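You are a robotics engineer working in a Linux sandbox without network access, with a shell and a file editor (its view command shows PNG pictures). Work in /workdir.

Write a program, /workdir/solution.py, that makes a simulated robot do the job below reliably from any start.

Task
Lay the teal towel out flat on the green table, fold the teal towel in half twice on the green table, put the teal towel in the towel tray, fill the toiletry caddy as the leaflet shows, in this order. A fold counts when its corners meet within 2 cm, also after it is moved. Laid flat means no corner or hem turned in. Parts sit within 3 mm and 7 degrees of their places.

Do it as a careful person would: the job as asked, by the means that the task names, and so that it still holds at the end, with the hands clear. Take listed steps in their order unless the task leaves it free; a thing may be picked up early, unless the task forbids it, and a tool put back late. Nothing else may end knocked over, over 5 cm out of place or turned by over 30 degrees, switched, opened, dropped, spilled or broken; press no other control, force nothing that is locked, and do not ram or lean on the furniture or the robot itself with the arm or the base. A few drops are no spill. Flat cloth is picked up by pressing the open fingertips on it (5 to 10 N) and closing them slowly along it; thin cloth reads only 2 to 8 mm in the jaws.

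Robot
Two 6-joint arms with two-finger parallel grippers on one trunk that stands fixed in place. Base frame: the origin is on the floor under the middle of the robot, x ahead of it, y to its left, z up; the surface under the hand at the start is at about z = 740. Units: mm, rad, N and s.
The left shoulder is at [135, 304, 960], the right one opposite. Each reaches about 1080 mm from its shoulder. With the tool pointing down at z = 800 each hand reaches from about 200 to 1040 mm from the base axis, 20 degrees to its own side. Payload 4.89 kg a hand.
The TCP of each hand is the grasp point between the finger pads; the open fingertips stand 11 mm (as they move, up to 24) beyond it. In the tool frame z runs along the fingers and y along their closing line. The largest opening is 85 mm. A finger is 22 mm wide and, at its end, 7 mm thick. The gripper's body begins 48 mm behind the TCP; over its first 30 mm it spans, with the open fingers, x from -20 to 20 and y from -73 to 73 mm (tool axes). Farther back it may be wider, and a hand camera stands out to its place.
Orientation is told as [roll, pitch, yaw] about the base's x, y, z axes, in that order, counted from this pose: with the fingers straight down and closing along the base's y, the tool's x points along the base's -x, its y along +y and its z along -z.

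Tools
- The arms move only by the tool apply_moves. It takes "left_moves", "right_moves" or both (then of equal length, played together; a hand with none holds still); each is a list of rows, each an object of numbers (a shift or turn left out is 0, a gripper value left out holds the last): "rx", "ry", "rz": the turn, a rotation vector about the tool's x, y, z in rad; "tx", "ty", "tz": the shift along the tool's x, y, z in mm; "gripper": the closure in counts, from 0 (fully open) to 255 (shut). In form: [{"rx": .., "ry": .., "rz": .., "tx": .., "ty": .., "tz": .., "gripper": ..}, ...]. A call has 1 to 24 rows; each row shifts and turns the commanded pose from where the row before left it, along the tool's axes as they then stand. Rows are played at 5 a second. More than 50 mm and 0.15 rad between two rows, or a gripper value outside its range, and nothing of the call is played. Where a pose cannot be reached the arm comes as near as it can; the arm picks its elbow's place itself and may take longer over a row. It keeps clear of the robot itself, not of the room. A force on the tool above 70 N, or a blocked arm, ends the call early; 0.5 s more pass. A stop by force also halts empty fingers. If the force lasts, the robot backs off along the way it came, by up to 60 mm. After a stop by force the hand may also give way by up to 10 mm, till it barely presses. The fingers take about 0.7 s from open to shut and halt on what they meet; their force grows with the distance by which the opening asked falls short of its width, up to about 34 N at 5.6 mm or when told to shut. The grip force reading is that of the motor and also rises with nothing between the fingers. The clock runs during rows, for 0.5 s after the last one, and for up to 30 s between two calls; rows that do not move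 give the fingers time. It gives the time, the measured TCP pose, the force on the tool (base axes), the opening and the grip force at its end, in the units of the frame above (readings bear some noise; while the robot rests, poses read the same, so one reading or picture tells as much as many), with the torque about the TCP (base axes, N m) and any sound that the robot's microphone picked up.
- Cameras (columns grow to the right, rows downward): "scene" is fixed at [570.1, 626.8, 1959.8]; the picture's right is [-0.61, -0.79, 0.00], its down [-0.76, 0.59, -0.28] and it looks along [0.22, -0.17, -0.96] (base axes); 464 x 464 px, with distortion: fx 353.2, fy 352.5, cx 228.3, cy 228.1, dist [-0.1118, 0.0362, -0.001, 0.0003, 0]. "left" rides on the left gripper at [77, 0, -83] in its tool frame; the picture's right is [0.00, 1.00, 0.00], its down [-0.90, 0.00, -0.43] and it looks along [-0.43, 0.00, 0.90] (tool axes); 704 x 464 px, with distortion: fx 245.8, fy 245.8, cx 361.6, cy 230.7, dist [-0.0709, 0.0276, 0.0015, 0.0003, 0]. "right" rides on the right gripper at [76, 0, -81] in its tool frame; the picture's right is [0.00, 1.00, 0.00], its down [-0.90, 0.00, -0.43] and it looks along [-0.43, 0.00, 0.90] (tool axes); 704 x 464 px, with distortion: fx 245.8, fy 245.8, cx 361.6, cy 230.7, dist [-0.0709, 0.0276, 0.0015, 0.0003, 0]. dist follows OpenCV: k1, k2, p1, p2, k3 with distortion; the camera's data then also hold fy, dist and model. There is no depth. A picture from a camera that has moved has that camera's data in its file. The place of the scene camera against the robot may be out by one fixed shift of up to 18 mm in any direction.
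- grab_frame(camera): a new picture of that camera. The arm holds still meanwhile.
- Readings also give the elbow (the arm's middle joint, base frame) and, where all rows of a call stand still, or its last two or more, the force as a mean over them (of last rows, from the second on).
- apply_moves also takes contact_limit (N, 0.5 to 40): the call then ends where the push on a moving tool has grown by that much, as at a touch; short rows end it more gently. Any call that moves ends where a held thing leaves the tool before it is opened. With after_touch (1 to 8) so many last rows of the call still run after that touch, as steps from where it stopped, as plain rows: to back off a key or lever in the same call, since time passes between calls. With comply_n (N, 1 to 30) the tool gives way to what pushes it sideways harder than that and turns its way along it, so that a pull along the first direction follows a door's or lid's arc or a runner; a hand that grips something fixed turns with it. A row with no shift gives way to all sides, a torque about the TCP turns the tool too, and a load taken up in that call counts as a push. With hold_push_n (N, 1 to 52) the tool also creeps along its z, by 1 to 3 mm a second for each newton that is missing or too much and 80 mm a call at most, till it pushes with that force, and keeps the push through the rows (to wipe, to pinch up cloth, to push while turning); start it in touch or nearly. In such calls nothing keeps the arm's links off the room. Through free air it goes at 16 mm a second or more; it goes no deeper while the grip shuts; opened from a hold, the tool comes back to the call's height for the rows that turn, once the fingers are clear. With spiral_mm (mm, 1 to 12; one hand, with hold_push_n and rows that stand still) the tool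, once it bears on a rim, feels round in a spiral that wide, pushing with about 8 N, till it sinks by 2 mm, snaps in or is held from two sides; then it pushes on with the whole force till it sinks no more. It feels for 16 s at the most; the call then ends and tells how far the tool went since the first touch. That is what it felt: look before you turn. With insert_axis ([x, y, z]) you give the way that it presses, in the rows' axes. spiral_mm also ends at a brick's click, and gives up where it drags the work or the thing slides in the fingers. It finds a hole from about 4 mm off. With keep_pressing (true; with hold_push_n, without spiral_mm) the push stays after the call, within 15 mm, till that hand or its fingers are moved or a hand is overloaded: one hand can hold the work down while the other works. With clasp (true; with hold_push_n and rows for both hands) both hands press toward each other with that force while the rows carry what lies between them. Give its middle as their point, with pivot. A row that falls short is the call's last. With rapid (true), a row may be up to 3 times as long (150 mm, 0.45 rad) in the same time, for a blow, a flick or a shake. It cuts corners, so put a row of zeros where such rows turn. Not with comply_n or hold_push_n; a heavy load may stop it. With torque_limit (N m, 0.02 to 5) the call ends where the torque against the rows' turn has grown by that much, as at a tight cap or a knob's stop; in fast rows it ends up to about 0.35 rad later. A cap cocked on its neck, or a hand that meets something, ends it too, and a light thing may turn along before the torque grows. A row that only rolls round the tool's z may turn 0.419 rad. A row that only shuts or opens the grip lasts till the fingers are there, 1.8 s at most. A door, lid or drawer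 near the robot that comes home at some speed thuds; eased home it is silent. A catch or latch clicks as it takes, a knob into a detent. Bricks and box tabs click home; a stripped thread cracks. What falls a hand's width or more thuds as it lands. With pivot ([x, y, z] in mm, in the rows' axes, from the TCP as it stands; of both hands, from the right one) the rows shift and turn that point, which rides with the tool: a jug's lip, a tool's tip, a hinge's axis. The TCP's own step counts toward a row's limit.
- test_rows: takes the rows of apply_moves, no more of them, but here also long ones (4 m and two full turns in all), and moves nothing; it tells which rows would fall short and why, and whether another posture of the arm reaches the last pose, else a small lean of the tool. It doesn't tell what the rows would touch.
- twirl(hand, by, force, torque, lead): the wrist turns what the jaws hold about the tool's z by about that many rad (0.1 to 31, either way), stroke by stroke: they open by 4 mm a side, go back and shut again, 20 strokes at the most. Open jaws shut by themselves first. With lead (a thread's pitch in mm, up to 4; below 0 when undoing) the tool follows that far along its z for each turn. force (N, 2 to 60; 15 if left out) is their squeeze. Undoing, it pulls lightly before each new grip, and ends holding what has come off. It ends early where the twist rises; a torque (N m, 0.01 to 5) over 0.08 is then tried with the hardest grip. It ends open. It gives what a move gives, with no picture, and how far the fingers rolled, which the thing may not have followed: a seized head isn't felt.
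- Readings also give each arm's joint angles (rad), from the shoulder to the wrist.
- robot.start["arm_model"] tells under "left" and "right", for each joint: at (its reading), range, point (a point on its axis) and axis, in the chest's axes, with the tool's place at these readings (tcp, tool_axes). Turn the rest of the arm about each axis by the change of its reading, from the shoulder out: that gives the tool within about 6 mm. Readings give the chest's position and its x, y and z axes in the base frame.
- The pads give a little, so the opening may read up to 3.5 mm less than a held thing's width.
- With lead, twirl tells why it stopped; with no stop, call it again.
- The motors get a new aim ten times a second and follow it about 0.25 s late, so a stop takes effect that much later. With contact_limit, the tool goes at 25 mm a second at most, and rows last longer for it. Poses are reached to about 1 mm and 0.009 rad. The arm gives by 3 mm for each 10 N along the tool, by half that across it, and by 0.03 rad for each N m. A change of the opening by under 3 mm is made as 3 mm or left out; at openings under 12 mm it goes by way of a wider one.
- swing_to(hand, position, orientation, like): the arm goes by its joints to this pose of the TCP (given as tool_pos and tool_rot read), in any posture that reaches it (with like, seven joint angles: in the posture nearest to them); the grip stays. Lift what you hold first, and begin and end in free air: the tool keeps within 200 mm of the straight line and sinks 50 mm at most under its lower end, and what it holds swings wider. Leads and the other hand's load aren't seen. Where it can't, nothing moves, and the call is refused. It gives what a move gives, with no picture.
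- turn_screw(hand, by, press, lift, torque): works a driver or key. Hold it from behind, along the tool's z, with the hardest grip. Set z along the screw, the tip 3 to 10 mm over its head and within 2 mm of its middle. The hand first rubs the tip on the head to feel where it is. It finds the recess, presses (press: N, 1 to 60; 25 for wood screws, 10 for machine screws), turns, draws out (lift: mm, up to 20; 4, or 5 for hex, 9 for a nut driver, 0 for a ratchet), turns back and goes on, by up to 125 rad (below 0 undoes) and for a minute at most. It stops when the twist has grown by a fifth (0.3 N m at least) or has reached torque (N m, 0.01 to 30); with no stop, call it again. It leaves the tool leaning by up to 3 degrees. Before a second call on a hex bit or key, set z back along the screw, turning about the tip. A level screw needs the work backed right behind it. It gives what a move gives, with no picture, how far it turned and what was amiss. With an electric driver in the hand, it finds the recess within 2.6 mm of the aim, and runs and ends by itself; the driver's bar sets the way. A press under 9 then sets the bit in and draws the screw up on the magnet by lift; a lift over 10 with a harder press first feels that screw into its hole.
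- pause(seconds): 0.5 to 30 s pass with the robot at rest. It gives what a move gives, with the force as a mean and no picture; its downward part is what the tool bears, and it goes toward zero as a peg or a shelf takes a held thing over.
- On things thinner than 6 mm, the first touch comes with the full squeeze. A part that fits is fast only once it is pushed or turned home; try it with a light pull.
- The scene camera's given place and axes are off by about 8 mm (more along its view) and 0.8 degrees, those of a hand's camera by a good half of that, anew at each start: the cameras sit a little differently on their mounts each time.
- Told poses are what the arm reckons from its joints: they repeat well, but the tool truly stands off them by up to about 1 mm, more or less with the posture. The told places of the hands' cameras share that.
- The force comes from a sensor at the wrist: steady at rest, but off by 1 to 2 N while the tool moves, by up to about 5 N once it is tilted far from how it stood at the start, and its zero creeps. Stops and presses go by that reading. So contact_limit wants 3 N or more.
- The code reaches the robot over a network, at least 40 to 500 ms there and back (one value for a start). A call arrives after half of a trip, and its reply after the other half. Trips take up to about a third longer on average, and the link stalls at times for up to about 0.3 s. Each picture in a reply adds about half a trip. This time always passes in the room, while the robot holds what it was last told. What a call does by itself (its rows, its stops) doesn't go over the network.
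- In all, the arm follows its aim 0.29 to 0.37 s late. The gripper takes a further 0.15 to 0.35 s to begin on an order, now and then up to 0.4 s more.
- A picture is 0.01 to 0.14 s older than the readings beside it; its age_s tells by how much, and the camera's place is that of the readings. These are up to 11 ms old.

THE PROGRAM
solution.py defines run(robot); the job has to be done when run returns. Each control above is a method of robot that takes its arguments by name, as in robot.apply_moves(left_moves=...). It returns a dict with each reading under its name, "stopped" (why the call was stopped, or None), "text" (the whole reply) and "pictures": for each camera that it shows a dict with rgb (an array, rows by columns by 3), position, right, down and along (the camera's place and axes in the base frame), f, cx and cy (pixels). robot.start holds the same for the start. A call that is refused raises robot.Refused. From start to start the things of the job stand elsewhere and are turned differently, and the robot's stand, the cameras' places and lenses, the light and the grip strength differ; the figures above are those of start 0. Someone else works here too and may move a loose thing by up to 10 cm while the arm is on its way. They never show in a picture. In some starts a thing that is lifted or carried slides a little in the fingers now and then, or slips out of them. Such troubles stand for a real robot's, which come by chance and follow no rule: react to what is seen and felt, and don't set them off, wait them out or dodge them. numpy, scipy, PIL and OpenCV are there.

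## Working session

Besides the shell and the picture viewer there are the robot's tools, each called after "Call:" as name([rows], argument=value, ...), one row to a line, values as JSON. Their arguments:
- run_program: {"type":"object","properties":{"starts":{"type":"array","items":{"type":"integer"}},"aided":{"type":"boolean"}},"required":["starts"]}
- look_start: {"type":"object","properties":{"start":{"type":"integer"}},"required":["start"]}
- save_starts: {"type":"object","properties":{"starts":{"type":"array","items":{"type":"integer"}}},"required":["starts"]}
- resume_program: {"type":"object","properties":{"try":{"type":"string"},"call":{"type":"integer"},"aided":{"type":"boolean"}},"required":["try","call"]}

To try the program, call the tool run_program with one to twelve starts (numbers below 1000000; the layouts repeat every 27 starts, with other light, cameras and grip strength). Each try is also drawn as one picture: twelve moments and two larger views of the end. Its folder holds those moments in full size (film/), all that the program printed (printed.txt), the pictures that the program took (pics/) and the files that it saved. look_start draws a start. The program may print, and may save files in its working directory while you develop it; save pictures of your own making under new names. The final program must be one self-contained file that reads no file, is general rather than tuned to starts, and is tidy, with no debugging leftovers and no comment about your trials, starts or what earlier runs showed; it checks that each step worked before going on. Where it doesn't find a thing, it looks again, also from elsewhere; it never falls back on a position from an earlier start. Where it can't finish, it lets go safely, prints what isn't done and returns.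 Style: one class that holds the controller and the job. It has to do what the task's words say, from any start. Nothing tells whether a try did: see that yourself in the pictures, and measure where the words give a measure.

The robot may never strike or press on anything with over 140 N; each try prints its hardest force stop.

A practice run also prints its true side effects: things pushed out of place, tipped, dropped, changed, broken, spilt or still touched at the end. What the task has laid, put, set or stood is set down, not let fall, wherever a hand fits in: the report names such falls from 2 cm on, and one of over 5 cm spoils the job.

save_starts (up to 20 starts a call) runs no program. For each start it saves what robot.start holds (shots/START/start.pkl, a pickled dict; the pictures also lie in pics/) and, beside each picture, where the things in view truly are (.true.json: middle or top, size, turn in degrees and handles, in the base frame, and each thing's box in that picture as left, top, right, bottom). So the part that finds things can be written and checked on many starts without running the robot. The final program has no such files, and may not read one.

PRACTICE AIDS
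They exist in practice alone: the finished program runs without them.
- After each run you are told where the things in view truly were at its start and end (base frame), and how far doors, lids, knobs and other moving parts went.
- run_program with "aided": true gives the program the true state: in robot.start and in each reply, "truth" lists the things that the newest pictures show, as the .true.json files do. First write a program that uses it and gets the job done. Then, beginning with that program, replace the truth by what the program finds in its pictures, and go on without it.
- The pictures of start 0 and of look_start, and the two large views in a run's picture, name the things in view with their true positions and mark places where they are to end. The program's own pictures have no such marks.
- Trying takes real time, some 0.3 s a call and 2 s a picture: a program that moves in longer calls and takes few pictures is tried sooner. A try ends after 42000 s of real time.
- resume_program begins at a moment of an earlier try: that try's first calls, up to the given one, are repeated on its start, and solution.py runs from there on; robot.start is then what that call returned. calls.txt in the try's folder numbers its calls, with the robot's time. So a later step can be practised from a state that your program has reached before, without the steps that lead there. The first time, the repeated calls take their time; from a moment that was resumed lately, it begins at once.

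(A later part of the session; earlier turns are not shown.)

Call:
run_program(starts=[0,1,2,5,12,13], aided=true)

```text
start 0: the program ran to its end; ended at 1009 s after 350 calls; force stops 0; side effects: gs towel is still touched; picture: runs/024_start0/film.png
truly, at the start (base frame, mm): teal towel middle [816.0, 455.0, 764.0], its own corners [[929.0, 456.0, 743.0], [792.0, 402.0, 742.0], [774.0, 332.0, 749.0], [836.0, 606.0, 746.0]], 26% lying open; green table top [958.0, 315.0, 740.0], turned -135.0 degrees; towel tray inside top [1087.0, 709.0, 746.0], turned -140.0 degrees; toiletry caddy middle [656.0, 150.0, 759.0], turned -135.0 degrees; shampoo bottle middle [634.0, 284.0, 787.0], turned -135.0 degrees; conditioner bottle middle [497.0, 162.0, 787.0], turned -158.0 degrees; shower gel bottle middle [578.0, 228.0, 787.0], turned -135.0 degrees; body lotion bottle middle [460.0, 209.0, 787.0], turned -175.0 degrees; soap dish middle [585.0, 333.0, 759.0], turned -135.0 degrees; lavender soap middle [535.0, 383.0, 758.0], turned -135.0 degrees; cotton bud pot middle [533.0, 260.0, 774.0], turned -112.0 degrees; pot lid middle [456.0, 320.0, 757.0], turned -138.0 degrees; lip balm tin middle [400.0, 268.0, 760.0], turned -82.0 degrees; toiletries board middle [580.0, 226.0, 744.0], turned -135.0 degrees
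truly, at the end (base frame, mm): teal towel middle [785.0, 426.0, 748.0], its own corners [[671.0, 337.0, 778.0], [659.0, 344.0, 747.0], [831.0, 565.0, 743.0], [814.0, 578.0, 763.0]], 47% lying open; green table top [958.0, 315.0, 740.0], turned -135.0 degrees; towel tray inside top [1087.0, 709.0, 746.0], turned -140.0 degrees; toiletry caddy middle [656.0, 150.0, 759.0], turned -135.0 degrees; shampoo bottle middle [632.0, 283.0, 787.0], turned -130.0 degrees; conditioner bottle middle [497.0, 160.0, 787.0], turned -156.0 degrees; shower gel bottle middle [578.0, 227.0, 787.0], turned -135.0 degrees; body lotion bottle middle [459.0, 208.0, 787.0], turned -174.0 degrees; soap dish middle [577.0, 333.0, 759.0], turned -130.0 degrees; lavender soap middle [533.0, 380.0, 758.0], turned -134.0 degrees; cotton bud pot middle [532.0, 260.0, 774.0], turned -111.0 degrees; pot lid middle [455.0, 319.0, 757.0], turned -138.0 degrees; lip balm tin middle [399.0, 267.0, 760.0], turned -82.0 degrees; toiletries board middle [579.0, 226.0, 744.0], turned -135.0 degrees; caddy leaflet middle [1043.0, 43.0, 873.0], turned -149.0 degrees
RESULT flat
RESULT fold1 top-bottom [[-0.0, 6.0], [-1.0, -23.0]]
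FAILED the fingers caught only one layer

start 1: the program ran to its end; ended at 1019 s after 340 calls; force stops 0; side effects: none; picture: runs/024_start1/film.png
truly, at the start (base frame, mm): teal towel middle [851.0, 278.0, 765.0], its own corners [[964.0, 280.0, 743.0], [827.0, 225.0, 742.0], [810.0, 155.0, 750.0], [864.0, 405.0, 777.0]], 26% lying open; green table top [993.0, 138.0, 740.0], turned -135.0 degrees; towel tray inside top [1042.0, 469.0, 746.0], turned -111.0 degrees; toiletry caddy middle [656.0, -51.0, 759.0], turned -134.0 degrees; shampoo bottle middle [670.0, 107.0, 787.0], turned -135.0 degrees; conditioner bottle middle [558.0, -5.0, 787.0], turned -135.0 degrees; shower gel bottle middle [600.0, 67.0, 787.0], turned 122.0 degrees; body lotion bottle middle [506.0, 14.0, 787.0], turned 58.0 degrees; soap dish middle [620.0, 156.0, 759.0], turned -135.0 degrees; lavender soap middle [571.0, 206.0, 758.0], turned -135.0 degrees; cotton bud pot middle [554.0, 105.0, 774.0], turned 158.0 degrees; pot lid middle [515.0, 150.0, 757.0], turned -135.0 degrees; lip balm tin middle [453.0, 126.0, 760.0], turned 142.0 degrees; toiletries board middle [615.0, 50.0, 744.0], turned -135.0 degrees
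truly, at the end (base frame, mm): teal towel middle [877.0, 231.0, 752.0], its own corners [[1042.0, 417.0, 749.0], [796.0, 170.0, 743.0], [755.0, 22.0, 759.0], [768.0, 389.0, 747.0]], 53% lying open; green table top [993.0, 138.0, 740.0], turned -135.0 degrees; towel tray inside top [1042.0, 469.0, 746.0], turned -111.0 degrees; toiletry caddy middle [656.0, -51.0, 759.0], turned -134.0 degrees; shampoo bottle middle [670.0, 107.0, 787.0], turned -135.0 degrees; conditioner bottle middle [558.0, -5.0, 787.0], turned -135.0 degrees; shower gel bottle middle [600.0, 66.0, 787.0], turned 122.0 degrees; body lotion bottle middle [506.0, 14.0, 787.0], turned 58.0 degrees; soap dish middle [620.0, 156.0, 759.0], turned -135.0 degrees; lavender soap middle [571.0, 206.0, 758.0], turned -135.0 degrees; cotton bud pot middle [554.0, 105.0, 774.0], turned 158.0 degrees; pot lid middle [515.0, 150.0, 757.0], turned -135.0 degrees; lip balm tin middle [452.0, 126.0, 760.0], turned 142.0 degrees; toiletries board middle [615.0, 50.0, 744.0], turned -135.0 degrees; caddy leaflet middle [1140.0, -88.0, 873.0], turned -136.0 degrees
FAILED the towel could not be laid flat

start 2: the program ran to its end; ended at 430 s after 168 calls; force stops 0; side effects: none; picture: runs/024_start2/film.png
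truly, at the start (base frame, mm): teal towel middle [887.0, 243.0, 764.0], its own corners [[1000.0, 244.0, 743.0], [863.0, 190.0, 742.0], [845.0, 120.0, 749.0], [907.0, 394.0, 746.0]], 26% lying open; green table top [1029.0, 103.0, 740.0], turned -135.0 degrees; towel tray inside top [1074.0, 487.0, 746.0], turned -141.0 degrees; toiletry caddy middle [668.0, -135.0, 759.0], turned 63.0 degrees; shampoo bottle middle [705.0, 72.0, 787.0], turned -135.0 degrees; conditioner bottle middle [749.0, 25.0, 787.0], turned -22.0 degrees; shower gel bottle middle [649.0, 16.0, 787.0], turned -135.0 degrees; body lotion bottle middle [561.0, 10.0, 787.0], turned 180.0 degrees; soap dish middle [655.0, 121.0, 759.0], turned -135.0 degrees; lavender soap middle [606.0, 171.0, 758.0], turned -135.0 degrees; cotton bud pot middle [600.0, 65.0, 774.0], turned -135.0 degrees; pot lid middle [537.0, 123.0, 757.0], turned -161.0 degrees; lip balm tin middle [470.0, 59.0, 760.0], turned 90.0 degrees; toiletries board middle [651.0, 14.0, 744.0], turned -135.0 degrees
truly, at the end (base frame, mm): teal towel middle [1032.0, 514.0, 765.0], its own corners [[933.0, 543.0, 757.0], [936.0, 544.0, 787.0], [933.0, 504.0, 749.0], [908.0, 514.0, 752.0]], 23% lying open; green table top [1029.0, 103.0, 740.0], turned -135.0 degrees; towel tray inside top [1074.0, 487.0, 746.0], turned -141.0 degrees; toiletry caddy middle [668.0, -135.0, 759.0], turned 63.0 degrees; shampoo bottle middle [705.0, 72.0, 787.0], turned -135.0 degrees; conditioner bottle middle [749.0, 25.0, 787.0], turned -22.0 degrees; shower gel bottle middle [649.0, 16.0, 787.0], turned -135.0 degrees; body lotion bottle middle [561.0, 10.0, 787.0], turned 180.0 degrees; soap dish middle [655.0, 121.0, 759.0], turned -135.0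 degrees; lavender soap middle [606.0, 170.0, 758.0], turned -135.0 degrees; cotton bud pot middle [600.0, 65.0, 774.0], turned -135.0 degrees; pot lid middle [537.0, 123.0, 757.0], turned -161.0 degrees; lip balm tin middle [470.0, 59.0, 760.0], turned 90.0 degrees; towel tray middle [1074.0, 487.0, 754.0], turned -141.0 degrees; toiletries board middle [650.0, 14.0, 744.0], turned -135.0 degrees
RESULT flat
RESULT fold1 top-bottom [[4.0, -25.0], [4.0, -21.0]]
RESULT fold2 max 44 (-28,13,0) (-7,41,6) (1,44,29)
RESULT tray max 41 (-11,-25,3) (28,-27,8) (30,-26,38)

start 5: the program ran to its end; ended at 809 s after 308 calls; force stops 0; side effects: none; picture: runs/024_start5/film.png
truly, at the start (base frame, mm): teal towel middle [887.0, 242.0, 764.0], its own corners [[1000.0, 244.0, 743.0], [863.0, 189.0, 742.0], [845.0, 120.0, 749.0], [907.0, 394.0, 746.0]], 26% lying open; green table top [1029.0, 103.0, 740.0], turned -135.0 degrees; towel tray inside top [1095.0, 444.0, 746.0], turned -165.0 degrees; toiletry caddy middle [727.0, -62.0, 759.0], turned -135.0 degrees; shampoo bottle middle [658.0, 7.0, 787.0], turned -121.0 degrees; conditioner bottle middle [612.0, -31.0, 787.0], turned -45.0 degrees; shower gel bottle middle [531.0, -77.0, 755.0], turned 135.0 degrees; body lotion bottle middle [544.0, 9.0, 787.0], turned -135.0 degrees; soap dish middle [655.0, 121.0, 759.0], turned -135.0 degrees; lavender soap middle [591.0, 157.0, 758.0], turned -45.0 degrees; cotton bud pot middle [594.0, 41.0, 774.0], turned -24.0 degrees; pot lid middle [533.0, 129.0, 757.0], turned -48.0 degrees; lip balm tin middle [484.0, 61.0, 760.0], turned -81.0 degrees; toiletries board middle [651.0, 14.0, 744.0], turned -135.0 degrees
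truly, at the end (base frame, mm): teal towel middle [794.0, 258.0, 751.0], its own corners [[783.0, 159.0, 743.0], [663.0, 395.0, 687.0], [854.0, 308.0, 763.0], [926.0, 143.0, 746.0]], 36% lying open; green table top [1029.0, 103.0, 740.0], turned -135.0 degrees; towel tray inside top [1095.0, 444.0, 746.0], turned -165.0 degrees; toiletry caddy middle [727.0, -62.0, 759.0], turned -135.0 degrees; shampoo bottle middle [658.0, 7.0, 787.0], turned -121.0 degrees; conditioner bottle middle [612.0, -31.0, 787.0], turned -45.0 degrees; shower gel bottle middle [531.0, -77.0, 755.0], turned 135.0 degrees; body lotion bottle middle [544.0, 9.0, 787.0], turned -135.0 degrees; soap dish middle [655.0, 121.0, 759.0], turned -135.0 degrees; lavender soap middle [591.0, 157.0, 758.0], turned -45.0 degrees; cotton bud pot middle [594.0, 41.0, 774.0], turned -23.0 degrees; pot lid middle [533.0, 129.0, 757.0], turned -48.0 degrees; lip balm tin middle [484.0, 61.0, 760.0], turned -81.0 degrees; toiletries board middle [651.0, 14.0, 744.0], turned -135.0 degrees
FAILED the towel could not be laid flat

start 12: the program ran to its end; ended at 759 s after 285 calls; force stops 0; side effects: none; picture: runs/024_start12/film.png
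truly, at the start (base frame, mm): teal towel middle [851.0, 278.0, 764.0], its own corners [[964.0, 280.0, 743.0], [827.0, 225.0, 742.0], [810.0, 155.0, 749.0], [872.0, 429.0, 746.0]], 26% lying open; green table top [993.0, 138.0, 740.0], turned -135.0 degrees; towel tray inside top [1104.0, 468.0, 746.0], turned -163.0 degrees; toiletry caddy middle [726.0, 9.0, 759.0], turned 47.0 degrees; shampoo bottle middle [670.0, 107.0, 787.0], turned -135.0 degrees; conditioner bottle middle [578.0, -52.0, 787.0], turned -100.0 degrees; shower gel bottle middle [614.0, 51.0, 787.0], turned -135.0 degrees; body lotion bottle middle [507.0, 21.0, 787.0], turned 30.0 degrees; soap dish middle [620.0, 156.0, 759.0], turned -135.0 degrees; lavender soap middle [571.0, 206.0, 758.0], turned -135.0 degrees; cotton bud pot middle [564.0, 100.0, 774.0], turned -135.0 degrees; pot lid middle [515.0, 150.0, 757.0], turned -135.0 degrees; lip balm tin middle [463.0, 105.0, 760.0], turned 67.0 degrees; toiletries board middle [615.0, 49.0, 744.0], turned -135.0 degrees
truly, at the end (base frame, mm): teal towel middle [778.0, 326.0, 751.0], its own corners [[715.0, 483.0, 721.0], [945.0, 232.0, 767.0], [926.0, 268.0, 744.0], [683.0, 324.0, 743.0]], 34% lying open; green table top [993.0, 138.0, 740.0], turned -135.0 degrees; towel tray inside top [1104.0, 468.0, 746.0], turned -163.0 degrees; toiletry caddy middle [726.0, 9.0, 759.0], turned 47.0 degrees; shampoo bottle middle [672.0, 109.0, 787.0], turned -134.0 degrees; conditioner bottle middle [575.0, -45.0, 787.0], turned -95.0 degrees; shower gel bottle middle [652.0, 61.0, 764.0], turned -65.0 degrees; body lotion bottle middle [560.0, 22.0, 764.0], turned 136.0 degrees; soap dish middle [620.0, 156.0, 759.0], turned -135.0 degrees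; lavender soap middle [571.0, 206.0, 758.0], turned -135.0 degrees; cotton bud pot middle [567.0, 103.0, 774.0], turned -133.0 degrees; pot lid middle [515.0, 150.0, 757.0], turned -135.0 degrees; lip balm tin middle [463.0, 105.0, 760.0], turned 67.0 degrees; toiletries board middle [615.0, 49.0, 744.0], turned -135.0 degrees
FAILED the towel could not be laid flat

start 13: the program ran to its end; ended at 1207 s after 419 calls; force stops 0; side effects: none; picture: runs/024_start13/film.png
truly, at the start (base frame, mm): teal towel middle [816.0, 455.0, 764.0], its own corners [[929.0, 456.0, 743.0], [792.0, 402.0, 742.0], [774.0, 332.0, 749.0], [836.0, 606.0, 746.0]], 26% lying open; green table top [958.0, 315.0, 740.0], turned -135.0 degrees; towel tray inside top [1056.0, 699.0, 746.0], turned -130.0 degrees; toiletry caddy middle [656.0, 150.0, 759.0], turned -135.0 degrees; shampoo bottle middle [634.0, 284.0, 787.0], turned -135.0 degrees; conditioner bottle middle [426.0, 168.0, 755.0], turned -54.0 degrees; shower gel bottle middle [578.0, 228.0, 787.0], turned -135.0 degrees; body lotion bottle middle [543.0, 182.0, 787.0], turned 100.0 degrees; soap dish middle [585.0, 333.0, 759.0], turned -135.0 degrees; lavender soap middle [535.0, 383.0, 758.0], turned -135.0 degrees; cotton bud pot middle [529.0, 277.0, 774.0], turned -135.0 degrees; pot lid middle [474.0, 338.0, 757.0], turned -75.0 degrees; lip balm tin middle [431.0, 257.0, 760.0], turned 171.0 degrees; toiletries board middle [580.0, 226.0, 744.0], turned -135.0 degrees
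truly, at the end (base frame, mm): teal towel middle [680.0, 490.0, 750.0], its own corners [[792.0, 506.0, 745.0], [544.0, 484.0, 748.0], [637.0, 611.0, 739.0], [777.0, 322.0, 745.0]], 36% lying open; green table top [958.0, 315.0, 740.0], turned -135.0 degrees; towel tray inside top [1056.0, 699.0, 746.0], turned -130.0 degrees; toiletry caddy middle [656.0, 150.0, 759.0], turned -135.0 degrees; shampoo bottle middle [634.0, 284.0, 787.0], turned -135.0 degrees; conditioner bottle middle [426.0, 168.0, 755.0], turned -54.0 degrees; shower gel bottle middle [578.0, 228.0, 787.0], turned -135.0 degrees; body lotion bottle middle [543.0, 182.0, 787.0], turned 100.0 degrees; soap dish middle [585.0, 333.0, 759.0], turned -135.0 degrees; lavender soap middle [535.0, 383.0, 758.0], turned -135.0 degrees; cotton bud pot middle [529.0, 277.0, 774.0], turned -135.0 degrees; pot lid middle [474.0, 338.0, 757.0], turned -75.0 degrees; lip balm tin middle [431.0, 257.0, 760.0], turned 171.0 degrees; toiletries board middle [580.0, 226.0, 744.0], turned -135.0 degrees
FAILED the towel could not be laid flat
```

```bash
cd /workdir; ls runs/024_start2; grep -v "flatspot\|caddy" runs/024_start2/log.txt | cut -c1-190 | head -75
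```

```text
calls.txt
film
film.png
log.txt
pics
printed.txt
solution.py
#19 t32 table [ -1.4 421.2] 45.16 z 740.2
#25 t42 parts 9
#29 t50 SEE (78,301,3) (-57,242,2) (-119,279,9) (119,130,6) open 0.26 top 68
      area 0.255 (-99,153)f19 (-118,284)f25 (-43,282)f24 (54,303)f19 (72,300)f24 (92,265)f24 (93,268)f25 (121,129)f5 (54,118)f11 (46,88)f17
    #32 stopped in row 8 (left hand): the force on the tool changed by as much | 
#33 t62 pinch l(108,139,3) o4.1
#34 t68  carry l(-66,200,637) | (-39,135,408) (-129,243,154) (-127,202,246) (-66,198,640) open 0.13 top 653
#39 t82 tail True (-51,232,150) o2.4 | (2,157,407) (-90,237,149) (-115,206,245) (-67,198,640) open 0.11 top 652
#40 t87  carry r(-271,116,349) l(180,-46,349) | (12,44,178) (-307,118,363) (-147,57,158) (180,-47,353) open 0.21 top 392
#41 t92  carry r(-179,369,55) l(273,204,55) | (53,144,4) (-215,362,69) (-109,156,4) (273,202,58) open 0.44 top 97
#43 t95  letgo (39,150,4) (-215,362,69) (-139,160,4) (239,268,9) open 0.51 top 97
#47 t101 NEAR (-111,117) (39,150,4) (-215,362,69) (-139,160,4) (239,268,9) open 0.51 top 97
      found [-138.5  161.7] f3
    #50 stopped in row 8 (left hand): the force on the tool changed by as much | 
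#51 t117 pinch l(-128,177,3) o6.0
#52 t123  carry l(22,323,436) r(-185,326,440) | (-163,239,127) (-213,320,467) (14,305,430) (38,337,69) open 0.13 top 486
    #53 stopped in row 10 (left hand): the force on the tool changed by as muc | 
#54 t131  carry r(-186,-50,45) l(54,-49,43) | (-212,262,3) (-210,-44,75) (40,-63,49) (61,332,3) open 0.84 top 93
#56 t133  letgo (-212,262,3) (-189,-48,-98) (100,-16,-72) (60,331,4) open 0.82 top 27
#61 t143 SEE (-212,262,3) (-191,-15,-104) (99,-15,-72) (60,331,4) open 0.8 top 27
      area 0.782 (-205,-10)f7 (-222,268)f10 (62,333)f6 (93,-9)f8
    #64 stopped in row 8 (left hand): the force on the tool changed by as much | 
    #65 stopped in row 7 (right hand): the force on the tool changed by as muc | 
#66 t166 pinch l(50,319,4) o5.6 r(-204,260,3) o5.6
#67 t170  carry l(49,-35,357) r(-185,-34,356) | (-199,-30,352) (-224,-77,-9) (69,-91,-16) (61,-31,344) open 0.16 top 370
    #68 stopped in row 11 (left hand): the force on the tool changed by as muc | 
#70 t179  carry r(-184,415,8) l(85,417,13) | (-199,412,4) (-218,49,3) (61,14,4) (91,420,3) open 0.91 top 23
#72 t182  letgo (-196,431,3) (-218,49,3) (61,14,4) (89,429,4) open 0.93 top 29
#77 t192 SEE (-196,431,3) (-218,49,3) (61,14,4) (89,429,4) open 0.93 top 29
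      area 0.952 (-219,42)f12 (-199,439)f12 (-55,420)f21 (92,429)f7 (60,13)f4
    #80 stopped in row 8 (left hand): the force on the tool changed by as much | 
    #81 stopped in row 8 (right hand): the force on the tool changed by as muc | 
#82 t216 pinch l(81,419,9) o4.8 r(-186,424,2) o6.0
#83 t221  carry l(48,-35,357) r(-185,-34,355) | (-190,-31,355) (-201,-30,-13) (85,-89,1) (61,-31,344) open 0.15 top 374
    #84 stopped in row 11 (left hand): the force on the tool changed by as muc | 
#86 t230  carry r(-185,415,7) l(86,416,10) F6 | (-192,414,7) (-218,46,3) (73,22,5) (97,428,5) open 0.93 top 25
#88 t234  letgo (-192,453,3) (-218,46,3) (73,24,4) (95,436,5) open 0.98 top 12
#93 t243 SEE (-192,453,3) (-218,46,3) (73,24,4) (95,436,5) open 0.98 top 12
      area 0.999 (-219,45)f7 (-190,453)f6 (101,439)f11 (72,22)f5
    #96 stopped in row 8 (left hand): the force on the tool changed by as much | 
    #97 stopped in row 8 (right hand): the force on the tool changed by as muc | 
#98 t259 pinch l(88,433,9) o3.6 r(-177,439,3) o4.1
#99 t264  carry l(51,-36,357) r(-185,-36,353) OFF(0,1,-7) | (-192,-33,351) (-196,7,3) (102,-5,3) (56,-37,346) open 0.18 top 374
    #100 stopped in row 10 (left hand): the force on the tool changed by as muc | 
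#102 t273  carry r(-185,415,7) l(83,416,9) | (-192,414,5) (-219,29,4) (75,13,4) (92,421,3) open 0.97 top 18
#104 t276  letgo (-194,438,3) (-219,29,4) (75,13,4) (93,426,4) open 0.99 top 8
#109 t285 SEE (-194,438,3) (-219,29,4) (75,13,4) (93,426,4) open 0.99 top 8
      area 1.012 (-220,26)f6 (-194,438)f5 (94,428)f8 (76,12)f2
RESULT flat
#109 t285   foldspot [-148.   46.]
    #112 stopped in row 8 (right hand): the force on the tool changed by as muc | 
    #113 stopped in row 8 (left hand): the force on the tool changed by as much | 
#114 t306 pinch r(-204,37,3) o5.2 l(62,23,5) o6.4
#115 t310  carry r(-131,44,398) l(131,45,398) | (-133,64,3) (-139,45,412) (143,45,404) (160,46,9) open 0.1 top 412
#116 t314  carry r(-131,294,168) l(133,295,170) | (-133,65,3) (-136,293,183) (144,292,177) (157,63,3) open 0.65 top 183
#117 t314 NEAR (147,46) (-133,65,3) (-136,293,183) (144,292,177) (157,63,3) open 0.65 top 183
      found [156.3  30.9] f6
#118 t319  carry r(-115,76,24) l(149,67,23) | (-133,65,3) (-119,77,39) (161,65,28) (157,63,3) open 0.46 top 39
#120 t323  letgo (-133,65,3) (-128,40,24) (162,42,16) (157,63,3) open 0.47 top 25
#125 t330 SEE (-133,65,3) (-128,40,24) (162,42,16) (157,63,3) open 0.47 top 25
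      area 0.465 (-145,40)f12 (-144,228)f11 (160,225)f7 (165,35)f12
#125 t330 fold1 (-133,65,3) (-128,40,24) (162,42,16) (157,63,3) open 0.47 top 25
RESULT fold1 top-bottom [[4.0, -25.0], [4.0, -21.0]]
    #128 stopped in row 8 (right hand): the force on the tool changed by as muc | 
    #129 stopped in row 8 (left hand): the force on the tool changed by as much | 
#130 t348 pinch r(-130,212,3) o6.0 l(-133,58,7) o6.9
#131 t350  carry r(-102,211,66) l(-102,59,67) | (-112,66,63) (-101,45,79) (148,36,16) (145,58,3) open 0.42 top 81
#132 t355  carry r(-28,-36,293) l(125,-35,294) | (117,-46,289) (136,-34,305) (126,-24,12) (158,-47,4) open 0.07 top 314
#133 t360  carry r(-29,255,116) l(123,255,115) | (116,245,109) (134,254,128) (135,40,3) (164,29,3) open 0.41 top 137
#134 t360 NEAR (141,33) (116,245,109) (133,255,128) (135,40,3) (164,29,3) open 0.41 top 137
      found [163.8  35.9] f7
#135 t364  carry r(-5,81,37) l(149,78,37) | (141,74,26) (161,79,49) (133,36,3) (160,21,3) open 0.29 top 58
#137 t367  letgo (153,63,9) (162,66,32) (133,36,3) (160,22,3) open 0.29 top 34
#142 t376 SEE (153,63,9) (162,66,32) (133,36,3) (160,22,3) open 0.29 top 34
      area 0.264 (-48,52)f7 (-36,193)f10 (145,192)f222 (185,180)f22 (161,28)f6
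```

```bash
cd /workdir; for i in 0 1 5 12 13; do echo == $i; grep -v "flatspot\|caddy\|table\|parts" runs/024_start$i/log.txt | sed 's/ open / o/; s/ top [0-9]*//' | cut -c1-150 | head -16; done
```

```text
== 0
#29 t50 SEE (69,301,3) (-65,242,2) (-128,278,9) (110,129,6) o0.26
      area 0.256 (-106,156)f16 (-124,278)f35 (-40,289)f25 (61,303)f21 (66,306)f20 (83,257)f21 (86,262)f20 (112,130)f5 (42,115)f12 (38,88)f18
    #32 stopped in row 8 (left hand): the force on the tool changed by as much | 
#33 t67 pinch l(99,139,3) o5.5
#34 t73  carry l(-129,203,637) | (-75,174,387) (-127,194,145) (-155,244,259) (-125,205,639) o0.11
#39 t87 tail True (-110,188,171) o2.8 | (-47,185,390) (-110,183,143) (-170,247,260) (-125,205,639) o0.11
#40 t92  carry r(-278,116,350) l(152,-39,349) | (-22,45,181) (-287,115,324) (-161,58,127) (156,-39,351) o0.2
#41 t97  carry r(-186,371,55) l(244,214,56) | (25,174,3) (-196,364,30) (-139,140,3) (248,215,58) o0.48
#43 t100  letgo (11,177,3) (-196,366,29) (-159,148,3) (209,234,3) o0.52
#47 t107 NEAR (-119,117) (11,177,3) (-197,365,29) (-159,148,3) (209,234,3) o0.52
      found [-158.1  148.2] f4
    #50 stopped in row 8 (left hand): the force on the tool changed by as much | 
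#51 t123 pinch l(-148,164,3) o5.5
#52 t128  carry l(24,326,437) r(-193,325,440) | (-124,304,144) (-207,319,416) (11,311,438) (-21,339,56) o0.11
    #53 stopped in row 9 (left hand): the force on the tool changed by as much | 
#54 t136  carry r(-193,-50,46) F6 l(53,-50,43) | (-197,200,3) (-205,-43,23) (36,-59,50) (19,327,4) o0.79
== 1
#29 t62 SEE (102,302,3) (-33,244,2) (-95,282,10) (120,143,37) o0.26
      area 0.255 (-15,164)f15 (-16,169)f1170 (-75,155)f20 (-91,280)f33 (-16,286)f26 (88,313)f26 (98,299)f27 (96,310)f24 (130,233)f30 (114,279)f22 (53,
    #32 stopped in row 8 (left hand): the force on the tool changed by as much | 
#33 t81 pinch l(1,163,5) o6.2
#34 t86  carry l(-48,200,636) | (1,143,308) (3,279,314) (-83,173,453) (-66,176,449) o0.14
#37 t96 tail False (-206,193,190) o85.0 | (15,155,308) (-15,291,315) (-77,168,454) (-60,173,450) o0.14
#44 t116  letgo (38,171,3) (-11,283,5) (-59,73,3) (-33,79,2) o0.29
#48 t124 SEE (38,171,3) (-11,283,5) (-59,73,3) (-33,79,2) o0.29
      area 0.289 (12,-62)f20 (-94,46)f12 (-12,284)f6 (88,180)f8 (68,118)f20
    #51 stopped in row 8 (left hand): the force on the tool changed by as much | 
#52 t142 pinch l(-8,269,3) o5.5
#53 t148  carry l(-49,201,637) | (-117,183,254) (-50,200,649) (-102,269,392) (-2,146,133) o0.15
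#57 t158 tail True (-30,147,174) o2.3 | (-95,188,245) (-50,200,649) (-37,250,390) (-7,149,130) o0.13
#58 t164  carry r(-255,116,349) l(176,-41,349) | (-122,88,110) (179,-38,361) (-7,40,176) (-264,97,308) o0.18
#59 t169  carry r(-163,371,55) l(268,213,55) | (-109,127,3) (269,214,67) (39,163,3) (-177,354,25) o0.46
#61 t173  letgo (-113,127,3) (242,297,32) (34,163,3) (-177,355,25) o0.52
== 5
#29 t50 SEE (77,300,3) (-59,242,2) (-120,279,9) (117,129,6) o0.26
      area 0.259 (-101,154)f20 (-118,283)f23 (-41,284)f26 (71,301)f20 (94,261)f21 (94,264)f21 (120,130)f5 (28,99)f17
    #32 stopped in row 8 (left hand): the force on the tool changed by as much | 
#33 t67 pinch l(107,140,3) o5.5
#34 t72  carry l(-71,202,636) | (-7,157,400) (-99,221,147) (-110,233,243) (-70,201,634) o0.11
#39 t87 tail True (-51,212,164) o2.9 | (11,185,399) (-76,216,143) (-116,223,242) (-69,201,634) o0.11
#40 t92  carry r(-272,115,348) l(165,-41,351) | (-16,42,184) (-302,117,338) (-160,52,150) (164,-43,350) o0.2
#41 t96  carry r(-180,370,56) l(255,211,56) | (26,158,4) (-209,363,46) (-127,165,4) (255,209,54) o0.42
#43 t99  letgo (8,163,4) (-210,364,46) (-155,170,4) (220,259,9) o0.46
#47 t106 NEAR (-113,117) (8,163,4) (-209,363,46) (-155,170,4) (220,259,9) o0.46
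      found [-154.5  171.3] f4
    #50 stopped in row 8 (left hand): the force on the tool changed by as much | 
#51 t122 pinch l(-144,187,3) o6.0
#52 t127  carry l(8,323,438) r(-188,325,439) | (-83,292,154) (-218,319,442) (0,304,434) (-4,334,73) o0.13
    #53 stopped in row 11 (left hand): the force on the tool changed by as muc | 
#54 t136  carry r(-187,-49,45) l(46,-51,44) | (-209,212,8) (-217,-42,50) (32,-64,51) (29,327,3) o0.78
== 12
#29 t56 SEE (98,301,3) (-37,243,2) (-99,280,9) (139,131,6) o0.26
      area 0.253 (-16,162)f7 (-78,156)f19 (-95,279)f33 (-19,287)f24 (81,310)f20 (101,291)f29 (93,309)f22 (115,252)f17 (115,267)f20 (141,131)f5 (69,116
    #32 stopped in row 8 (left hand): the force on the tool changed by as much | 
#33 t75 pinch l(128,142,4) o6.0
#34 t80  carry l(-16,198,637) | (35,140,397) (-25,213,141) (-38,231,242) (-15,198,636) o0.11
#39 t97 tail True (3,207,159) o2.8 | (62,167,394) (-17,210,139) (-64,230,243) (-15,198,635) o0.11
#40 t102  carry r(-218,117,349) l(223,-44,350) | (38,39,183) (-245,120,339) (-103,56,150) (224,-45,349) o0.2
#41 t107  carry r(-127,370,54) l(316,208,54) | (84,155,4) (-154,365,44) (-70,144,3) (317,207,52) o0.45
#43 t110  letgo (65,160,4) (-154,365,44) (-101,150,3) (269,285,9) o0.51
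#47 t117 NEAR (-59,117) (65,160,4) (-154,365,44) (-101,150,3) (269,285,9) o0.51
      found [-100.6  150.8] f3
    #50 stopped in row 8 (left hand): the force on the tool changed by as much | 
#51 t134 pinch l(-91,167,4) o7.2
    #52 stopped in row 3 (left hand): the held thing left the tool; the comman | stopped in row 3 (left hand): the held thing left the tool; the comma
#52 t136  carry l(-93,178,59) OFF(-215,-21,-378) r(-124,359,84) OFF(31,-16,-355) | (64,160,4) (-153,353,85) (-105,150,3) (269,285,9) o0.5
the towel slipped from the fingers
== 13
#30 t65 SEE (70,302,3) (-65,244,2) (-127,281,9) (110,130,6) o0.26
      area 0.258 (-108,155)f18 (-125,277)f31 (-49,286)f26 (63,298)f24 (63,307)f23 (94,234)f28 (88,243)f30 (112,130)f5 (22,98)f15
    #33 stopped in row 8 (left hand): the force on the tool changed by as much | 
#34 t83 pinch l(99,140,3) o6.7
#35 t89  carry l(-128,200,636) | (-29,236,394) (-141,203,147) (-213,214,260) (-124,203,639) o0.12
#48 t125 tail False (-110,194,111) o0.0 | (-51,169,393) (-129,190,147) (-167,245,259) (-124,203,640) o0.11
#55 t145  letgo (30,197,31) (-56,310,3) (-148,168,3) (-42,-45,-43) o0.4
#59 t153 SEE (30,197,31) (-56,310,3) (-148,168,3) (-42,-44,-43) o0.4
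      area 0.387 (-80,-18)f14 (-145,164)f10 (-138,239)f11 (-24,359)f5 (42,18)f10 (-63,-18)f21
    #62 stopped in row 8 (left hand): the force on the tool changed by as much | 
#63 t166 pinch l(-23,343,5) o5.1
#64 t172  carry l(-127,200,637) | (-161,124,334) (-163,218,611) (-131,272,368) (-149,181,203) o0.13
#76 t203 tail False (-110,192,112) o0.0 | (-166,132,331) (-163,218,611) (-119,271,366) (-136,185,203) o0.12
#83 t221  letgo (-133,129,3) (-108,10,15) (-27,214,20) (-48,286,3) o0.36
#87 t229 SEE (-133,129,3) (-108,10,15) (-27,214,20) (-48,286,3) o0.36
      area 0.341 (-88,-45)f33 (-179,131)f10 (-20,290)f6 (-28,-16)f18 (-76,-45)f27
```

```bash
cd /workdir; for i in 5 12; do echo == $i; grep -v "flatspot\|caddy\|table\|parts\|force on the tool\|left the tool" runs/024_start$i/log.txt | sed 's/ open / o/; s/ top [0-9]*//' | cut -c1-140 | sed -n 14,62p; done; ls runs/024_start13/pics | grep right.png | head -8
```

```text
== 5
#56 t140  letgo (-208,211,6) (-177,-5,-127) (106,-21,-70) (29,326,3) o0.74
#61 t149 SEE (-208,211,6) (-177,-16,-127) (106,-23,-70) (29,326,3) o0.75
      area 0.726 (-210,-5)f7 (-245,219)f9 (29,327)f5 (94,-7)f9
#66 t164 pinch l(19,313,4) o3.1 r(-227,214,12) o5.5
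#67 t168  carry l(47,-35,357) r(-186,-35,356) | (-170,-38,355) (-233,-1,29) (21,-101,-24) (61,-21,351) o0.17
#70 t178  carry r(-187,414,7) l(84,415,11) F9 | (-170,418,5) (-238,90,42) (33,25,4) (93,432,17) o0.87
#72 t182  letgo (-180,411,3) (-236,90,42) (33,26,4) (91,440,3) o0.9
#77 t190 SEE (-180,411,3) (-236,90,42) (33,26,4) (91,440,3) o0.9
      area 0.922 (-244,83)f7 (-201,445)f7 (91,439)f6 (33,25)f3
#82 t212 pinch l(79,431,9) o5.5 r(-188,432,9) o4.0
#83 t217  carry l(49,-35,357) r(-186,-37,355) | (-185,-33,323) (-216,-67,2) (73,-40,-8) (55,-37,347) o0.15
#86 t227  carry r(-187,416,8) l(90,416,10) F6 | (-180,399,1) (-233,67,24) (49,21,5) (99,421,4) o0.91
#88 t231  letgo (-177,387,3) (-233,66,24) (49,21,5) (102,430,3) o0.94
#93 t240 SEE (-177,387,3) (-233,66,24) (49,21,5) (102,430,3) o0.94
      area 0.960 (-236,61)f6 (-193,432)f7 (101,433)f7 (50,19)f5
#98 t260 pinch l(89,426,9) o5.5 r(-180,418,5) o4.3
#99 t265  carry l(49,-35,356) r(-186,-35,356) | (-182,-41,324) (-228,-63,5) (69,-45,-9) (56,-35,347) o0.15
#102 t274  carry r(-187,415,7) l(90,416,10) F6 | (-179,394,2) (-234,67,24) (49,20,5) (98,422,4) o0.9
#104 t278  letgo (-178,382,3) (-234,67,24) (49,20,5) (101,431,3) o0.94
#109 t287 SEE (-178,382,3) (-234,67,24) (49,20,5) (101,431,3) o0.94
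      area 0.953 (-236,62)f5 (-194,428)f9 (101,432)f4 (49,19)f4
#113 t299 pinch l(39,32,3) o2.4
#114 t305  carry l(-70,204,636) | (-104,216,109) (16,185,356) (-71,202,637) (64,231,244) o0.13
#118 t318 tail True (-54,247,140) o3.6 | (-59,242,109) (-6,209,350) (-71,202,637) (-74,117,232) o0.11
#119 t323  carry r(-272,115,350) l(188,-51,350) | (-287,113,323) (-42,11,177) (187,-52,352) (-133,95,161) o0.17
#120 t328  carry r(-179,371,57) l(280,202,56) | (-194,366,30) (12,126,7) (279,200,57) (-102,172,8) o0.42
#122 t331  letgo (-194,365,30) (-6,134,7) (209,299,13) (-126,165,8) o0.51
#126 t338 NEAR (-113,117) (-194,365,30) (-6,134,7) (209,299,13) (-126,165,8) o0.51
      found [-126.1  166.6] f4
#130 t350 pinch l(-120,184,3) o0.0
the fingers did not catch the towel
#135 t362  letgo (-231,368,42) (-13,132,7) (208,297,14) (-131,167,7) o0.57
#140 t371 SEE (-231,368,42) (-13,132,7) (208,297,14) (-131,167,7) o0.57
      area 0.583 (-13,132)f4 (-131,170)f4 (-236,434)f33 (-235,422)f26 (-224,435)f20 (221,305)f17 (159,283)f44 (151,250)f20
#144 t383 pinch l(-124,185,3) o0.0
the fingers did not catch the towel
#153 t399 SEE (-229,368,42) (-17,131,7) (206,293,14) (-138,170,7) o0.57
      area 0.580 (-17,131)f3 (-140,171)f5 (-231,420)f25 (-234,384)f112 (-220,435)f24 (220,299)f16 (159,279)f31 (157,254)f15
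#157 t412 pinch l(-14,147,5) o3.1
#158 t417  carry l(-68,201,636) | (-54,151,264) (-69,194,626) (-99,212,394) (-76,286,162) o0.16
#162 t430 tail True (-56,260,196) o4.0 | (-29,153,267) (-70,193,627) (-90,213,393) (-44,250,161) o0.13
#163 t435  carry r(-272,116,350) l(138,-33,351) | (-198,97,225) (138,-32,334) (7,34,142) (-274,110,312) o0.17
#164 t440  carry r(-179,369,55) l(229,220,55) | (-144,248,3) (230,225,40) (34,110,3) (-180,358,18) o0.41
#166 t443  letgo (-160,245,3) (224,257,28) (30,114,3) (-182,352,21) o0.45
#170 t449 NEAR (-113,117) (-160,245,3) (224,257,28) (30,114,3) (-182,352,21) o0.45
a corner of the towel is not where it should be
#175 t457  letgo (-160,245,3) (224,258,29) (30,114,3) (-197,358,10) o0.52
#180 t466 SEE (-160,245,3) (224,258,29) (30,114,3) (-197,358,10) o0.52
      area 0.541 (-160,246)f5 (-202,390)f24 (-207,403)f7 (237,265)f54 (176,244)f17 (178,224)f38 (30,113)f5
== 12
#58 t154  letgo (-3,94,3) (-86,-43,-85) (-180,66,3) (190,252,3) o0.38
#63 t164 SEE (-3,94,3) (-86,-43,-85) (-180,66,3) (190,252,3) o0.38
      area 0.362 (-142,-4)f9 (-195,106)f7 (-79,176)f19 (163,278)f49 (171,227)f31
#67 t177 pinch l(-68,165,11) o5.6
#68 t182  carry l(-15,202,637) | (-67,192,540) (-47,160,385) (-37,153,252) (33,249,339) o0.13
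#70 t187 tail False (-177,193,190) o85.2 | (-66,194,538) (-52,165,385) (-45,154,252) (33,251,339) o0.14
#77 t206  letgo (-80,34,3) (-42,75,3) (-1,194,3) (122,198,23) o0.32
#81 t213 SEE (-80,34,3) (-42,75,3) (-1,194,3) (122,198,23) o0.32
      area 0.293 (-78,23)f19 (-118,156)f9 (-5,208)f5 (136,192)f43 (153,183)f23
#85 t226 pinch l(-7,193,7) o7.2
#86 t231  carry l(-17,198,638) | (-11,203,188) (-23,248,455) (-13,204,635) (-69,229,251) o0.1
#88 t235 tail False (-176,194,190) o85.2 | (-16,213,189) (-20,251,456) (-12,203,634) (-53,209,248) o0.09
#95 t254  letgo (17,333,9) (26,69,29) (34,-46,-27) (-66,242,4) o0.31
#99 t261 SEE (17,333,9) (26,69,29) (35,-47,-27) (-66,242,4) o0.31
      area 0.277 (12,-35)f17 (-58,-7)f11 (-112,222)f11 (19,343)f21 (60,-4)f12 (18,-26)f42
#103 t279 pinch l(11,330,4) o6.0
#104 t285  carry l(-19,200,638) | (-17,201,645) (24,143,252) (-63,134,134) (77,155,390) o0.1
#112 t305 tail True (7,130,162) o3.6 | (-17,201,644) (12,220,249) (0,131,133) (40,155,372) o0.09
#113 t310  carry r(-218,117,349) l(226,-45,351) | (231,-42,357) (-105,61,159) (-237,119,325) (17,43,194) o0.16
#114 t315  carry r(-126,369,55) l(318,208,55) | (321,210,62) (-67,169,3) (-144,367,32) (70,175,3) o0.36
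#116 t318  letgo (259,200,45) (-93,175,3) (-145,366,31) (37,170,3) o0.39
#120 t325 NEAR (-59,117) (259,200,45) (-93,175,3) (-145,366,32) (37,170,3) o0.39
      found [-93.8 175. ] f4
#124 t338 pinch l(-85,191,4) o0.0
the fingers did not catch the towel
#129 t352  letgo (258,201,44) (-98,174,3) (-156,338,30) (30,170,3) o0.41
#134 t361 SEE (258,201,44) (-98,174,3) (-156,338,30) (30,170,3) o0.41
      area 0.421 (34,171)f12 (-96,175)f5 (-165,396)f7 (-150,397)f19 (289,202)f16
#138 t374 pinch l(-88,189,4) o0.0
the fingers did not catch the towel
#147 t392 SEE (257,199,44) (-97,172,3) (-159,335,31) (26,169,3) o0.41
      area 0.418 (31,171)f12 (-97,172)f7 (-168,393)f10 (-152,394)f24 (285,202)f14
#151 t406 pinch l(-89,187,4) o0.0
the fingers did not catch the towel
#160 t424 SEE (257,199,44) (-95,171,3) (-159,335,32) (26,169,3) o0.41
      area 0.419 (30,171)f13 (-95,171)f5 (-169,392)f9 (-149,394)f25 (285,200)f15
#164 t441 pinch l(35,188,4) o6.8
#165 t443  carry l(34,188,106) OFF(38,41,-531) | (257,198,43) (-94,165,3) (-160,334,32) (28,162,3) o0.41
the towel slipped from the fingers
#174 t460 SEE (257,198,43) (-94,165,3) (-160,334,32) (28,162,3) o0.41
      area 0.421 (31,164)f10 (-93,165)f6 (-169,392)f9 (284,201)f15
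#178 t477 pinch l(-86,180,4) o0.0
the fingers did not catch the towel
#187 t495 SEE (256,197,43) (-97,165,3) (-161,329,33) (25,162,3) o0.41
      area 0.419 (28,164)f8 (-98,165)f7 (-172,386)f13 (262,246)f12 (284,200)f14
#191 t507 pinch l(-90,180,4) o0.0
the fingers did not catch the towel
#200 t526 SEE (256,197,44) (-96,165,3) (-161,329,33) (23,162,3) o0.41
      area 0.420 (26,164)f8 (-95,164)f8 (-172,386)f12 (284,199)f14
000_right.png
050_right.png
056_right.png
061_right.png
087_right.png
092_right.png
097_right.png
122_right.png
```

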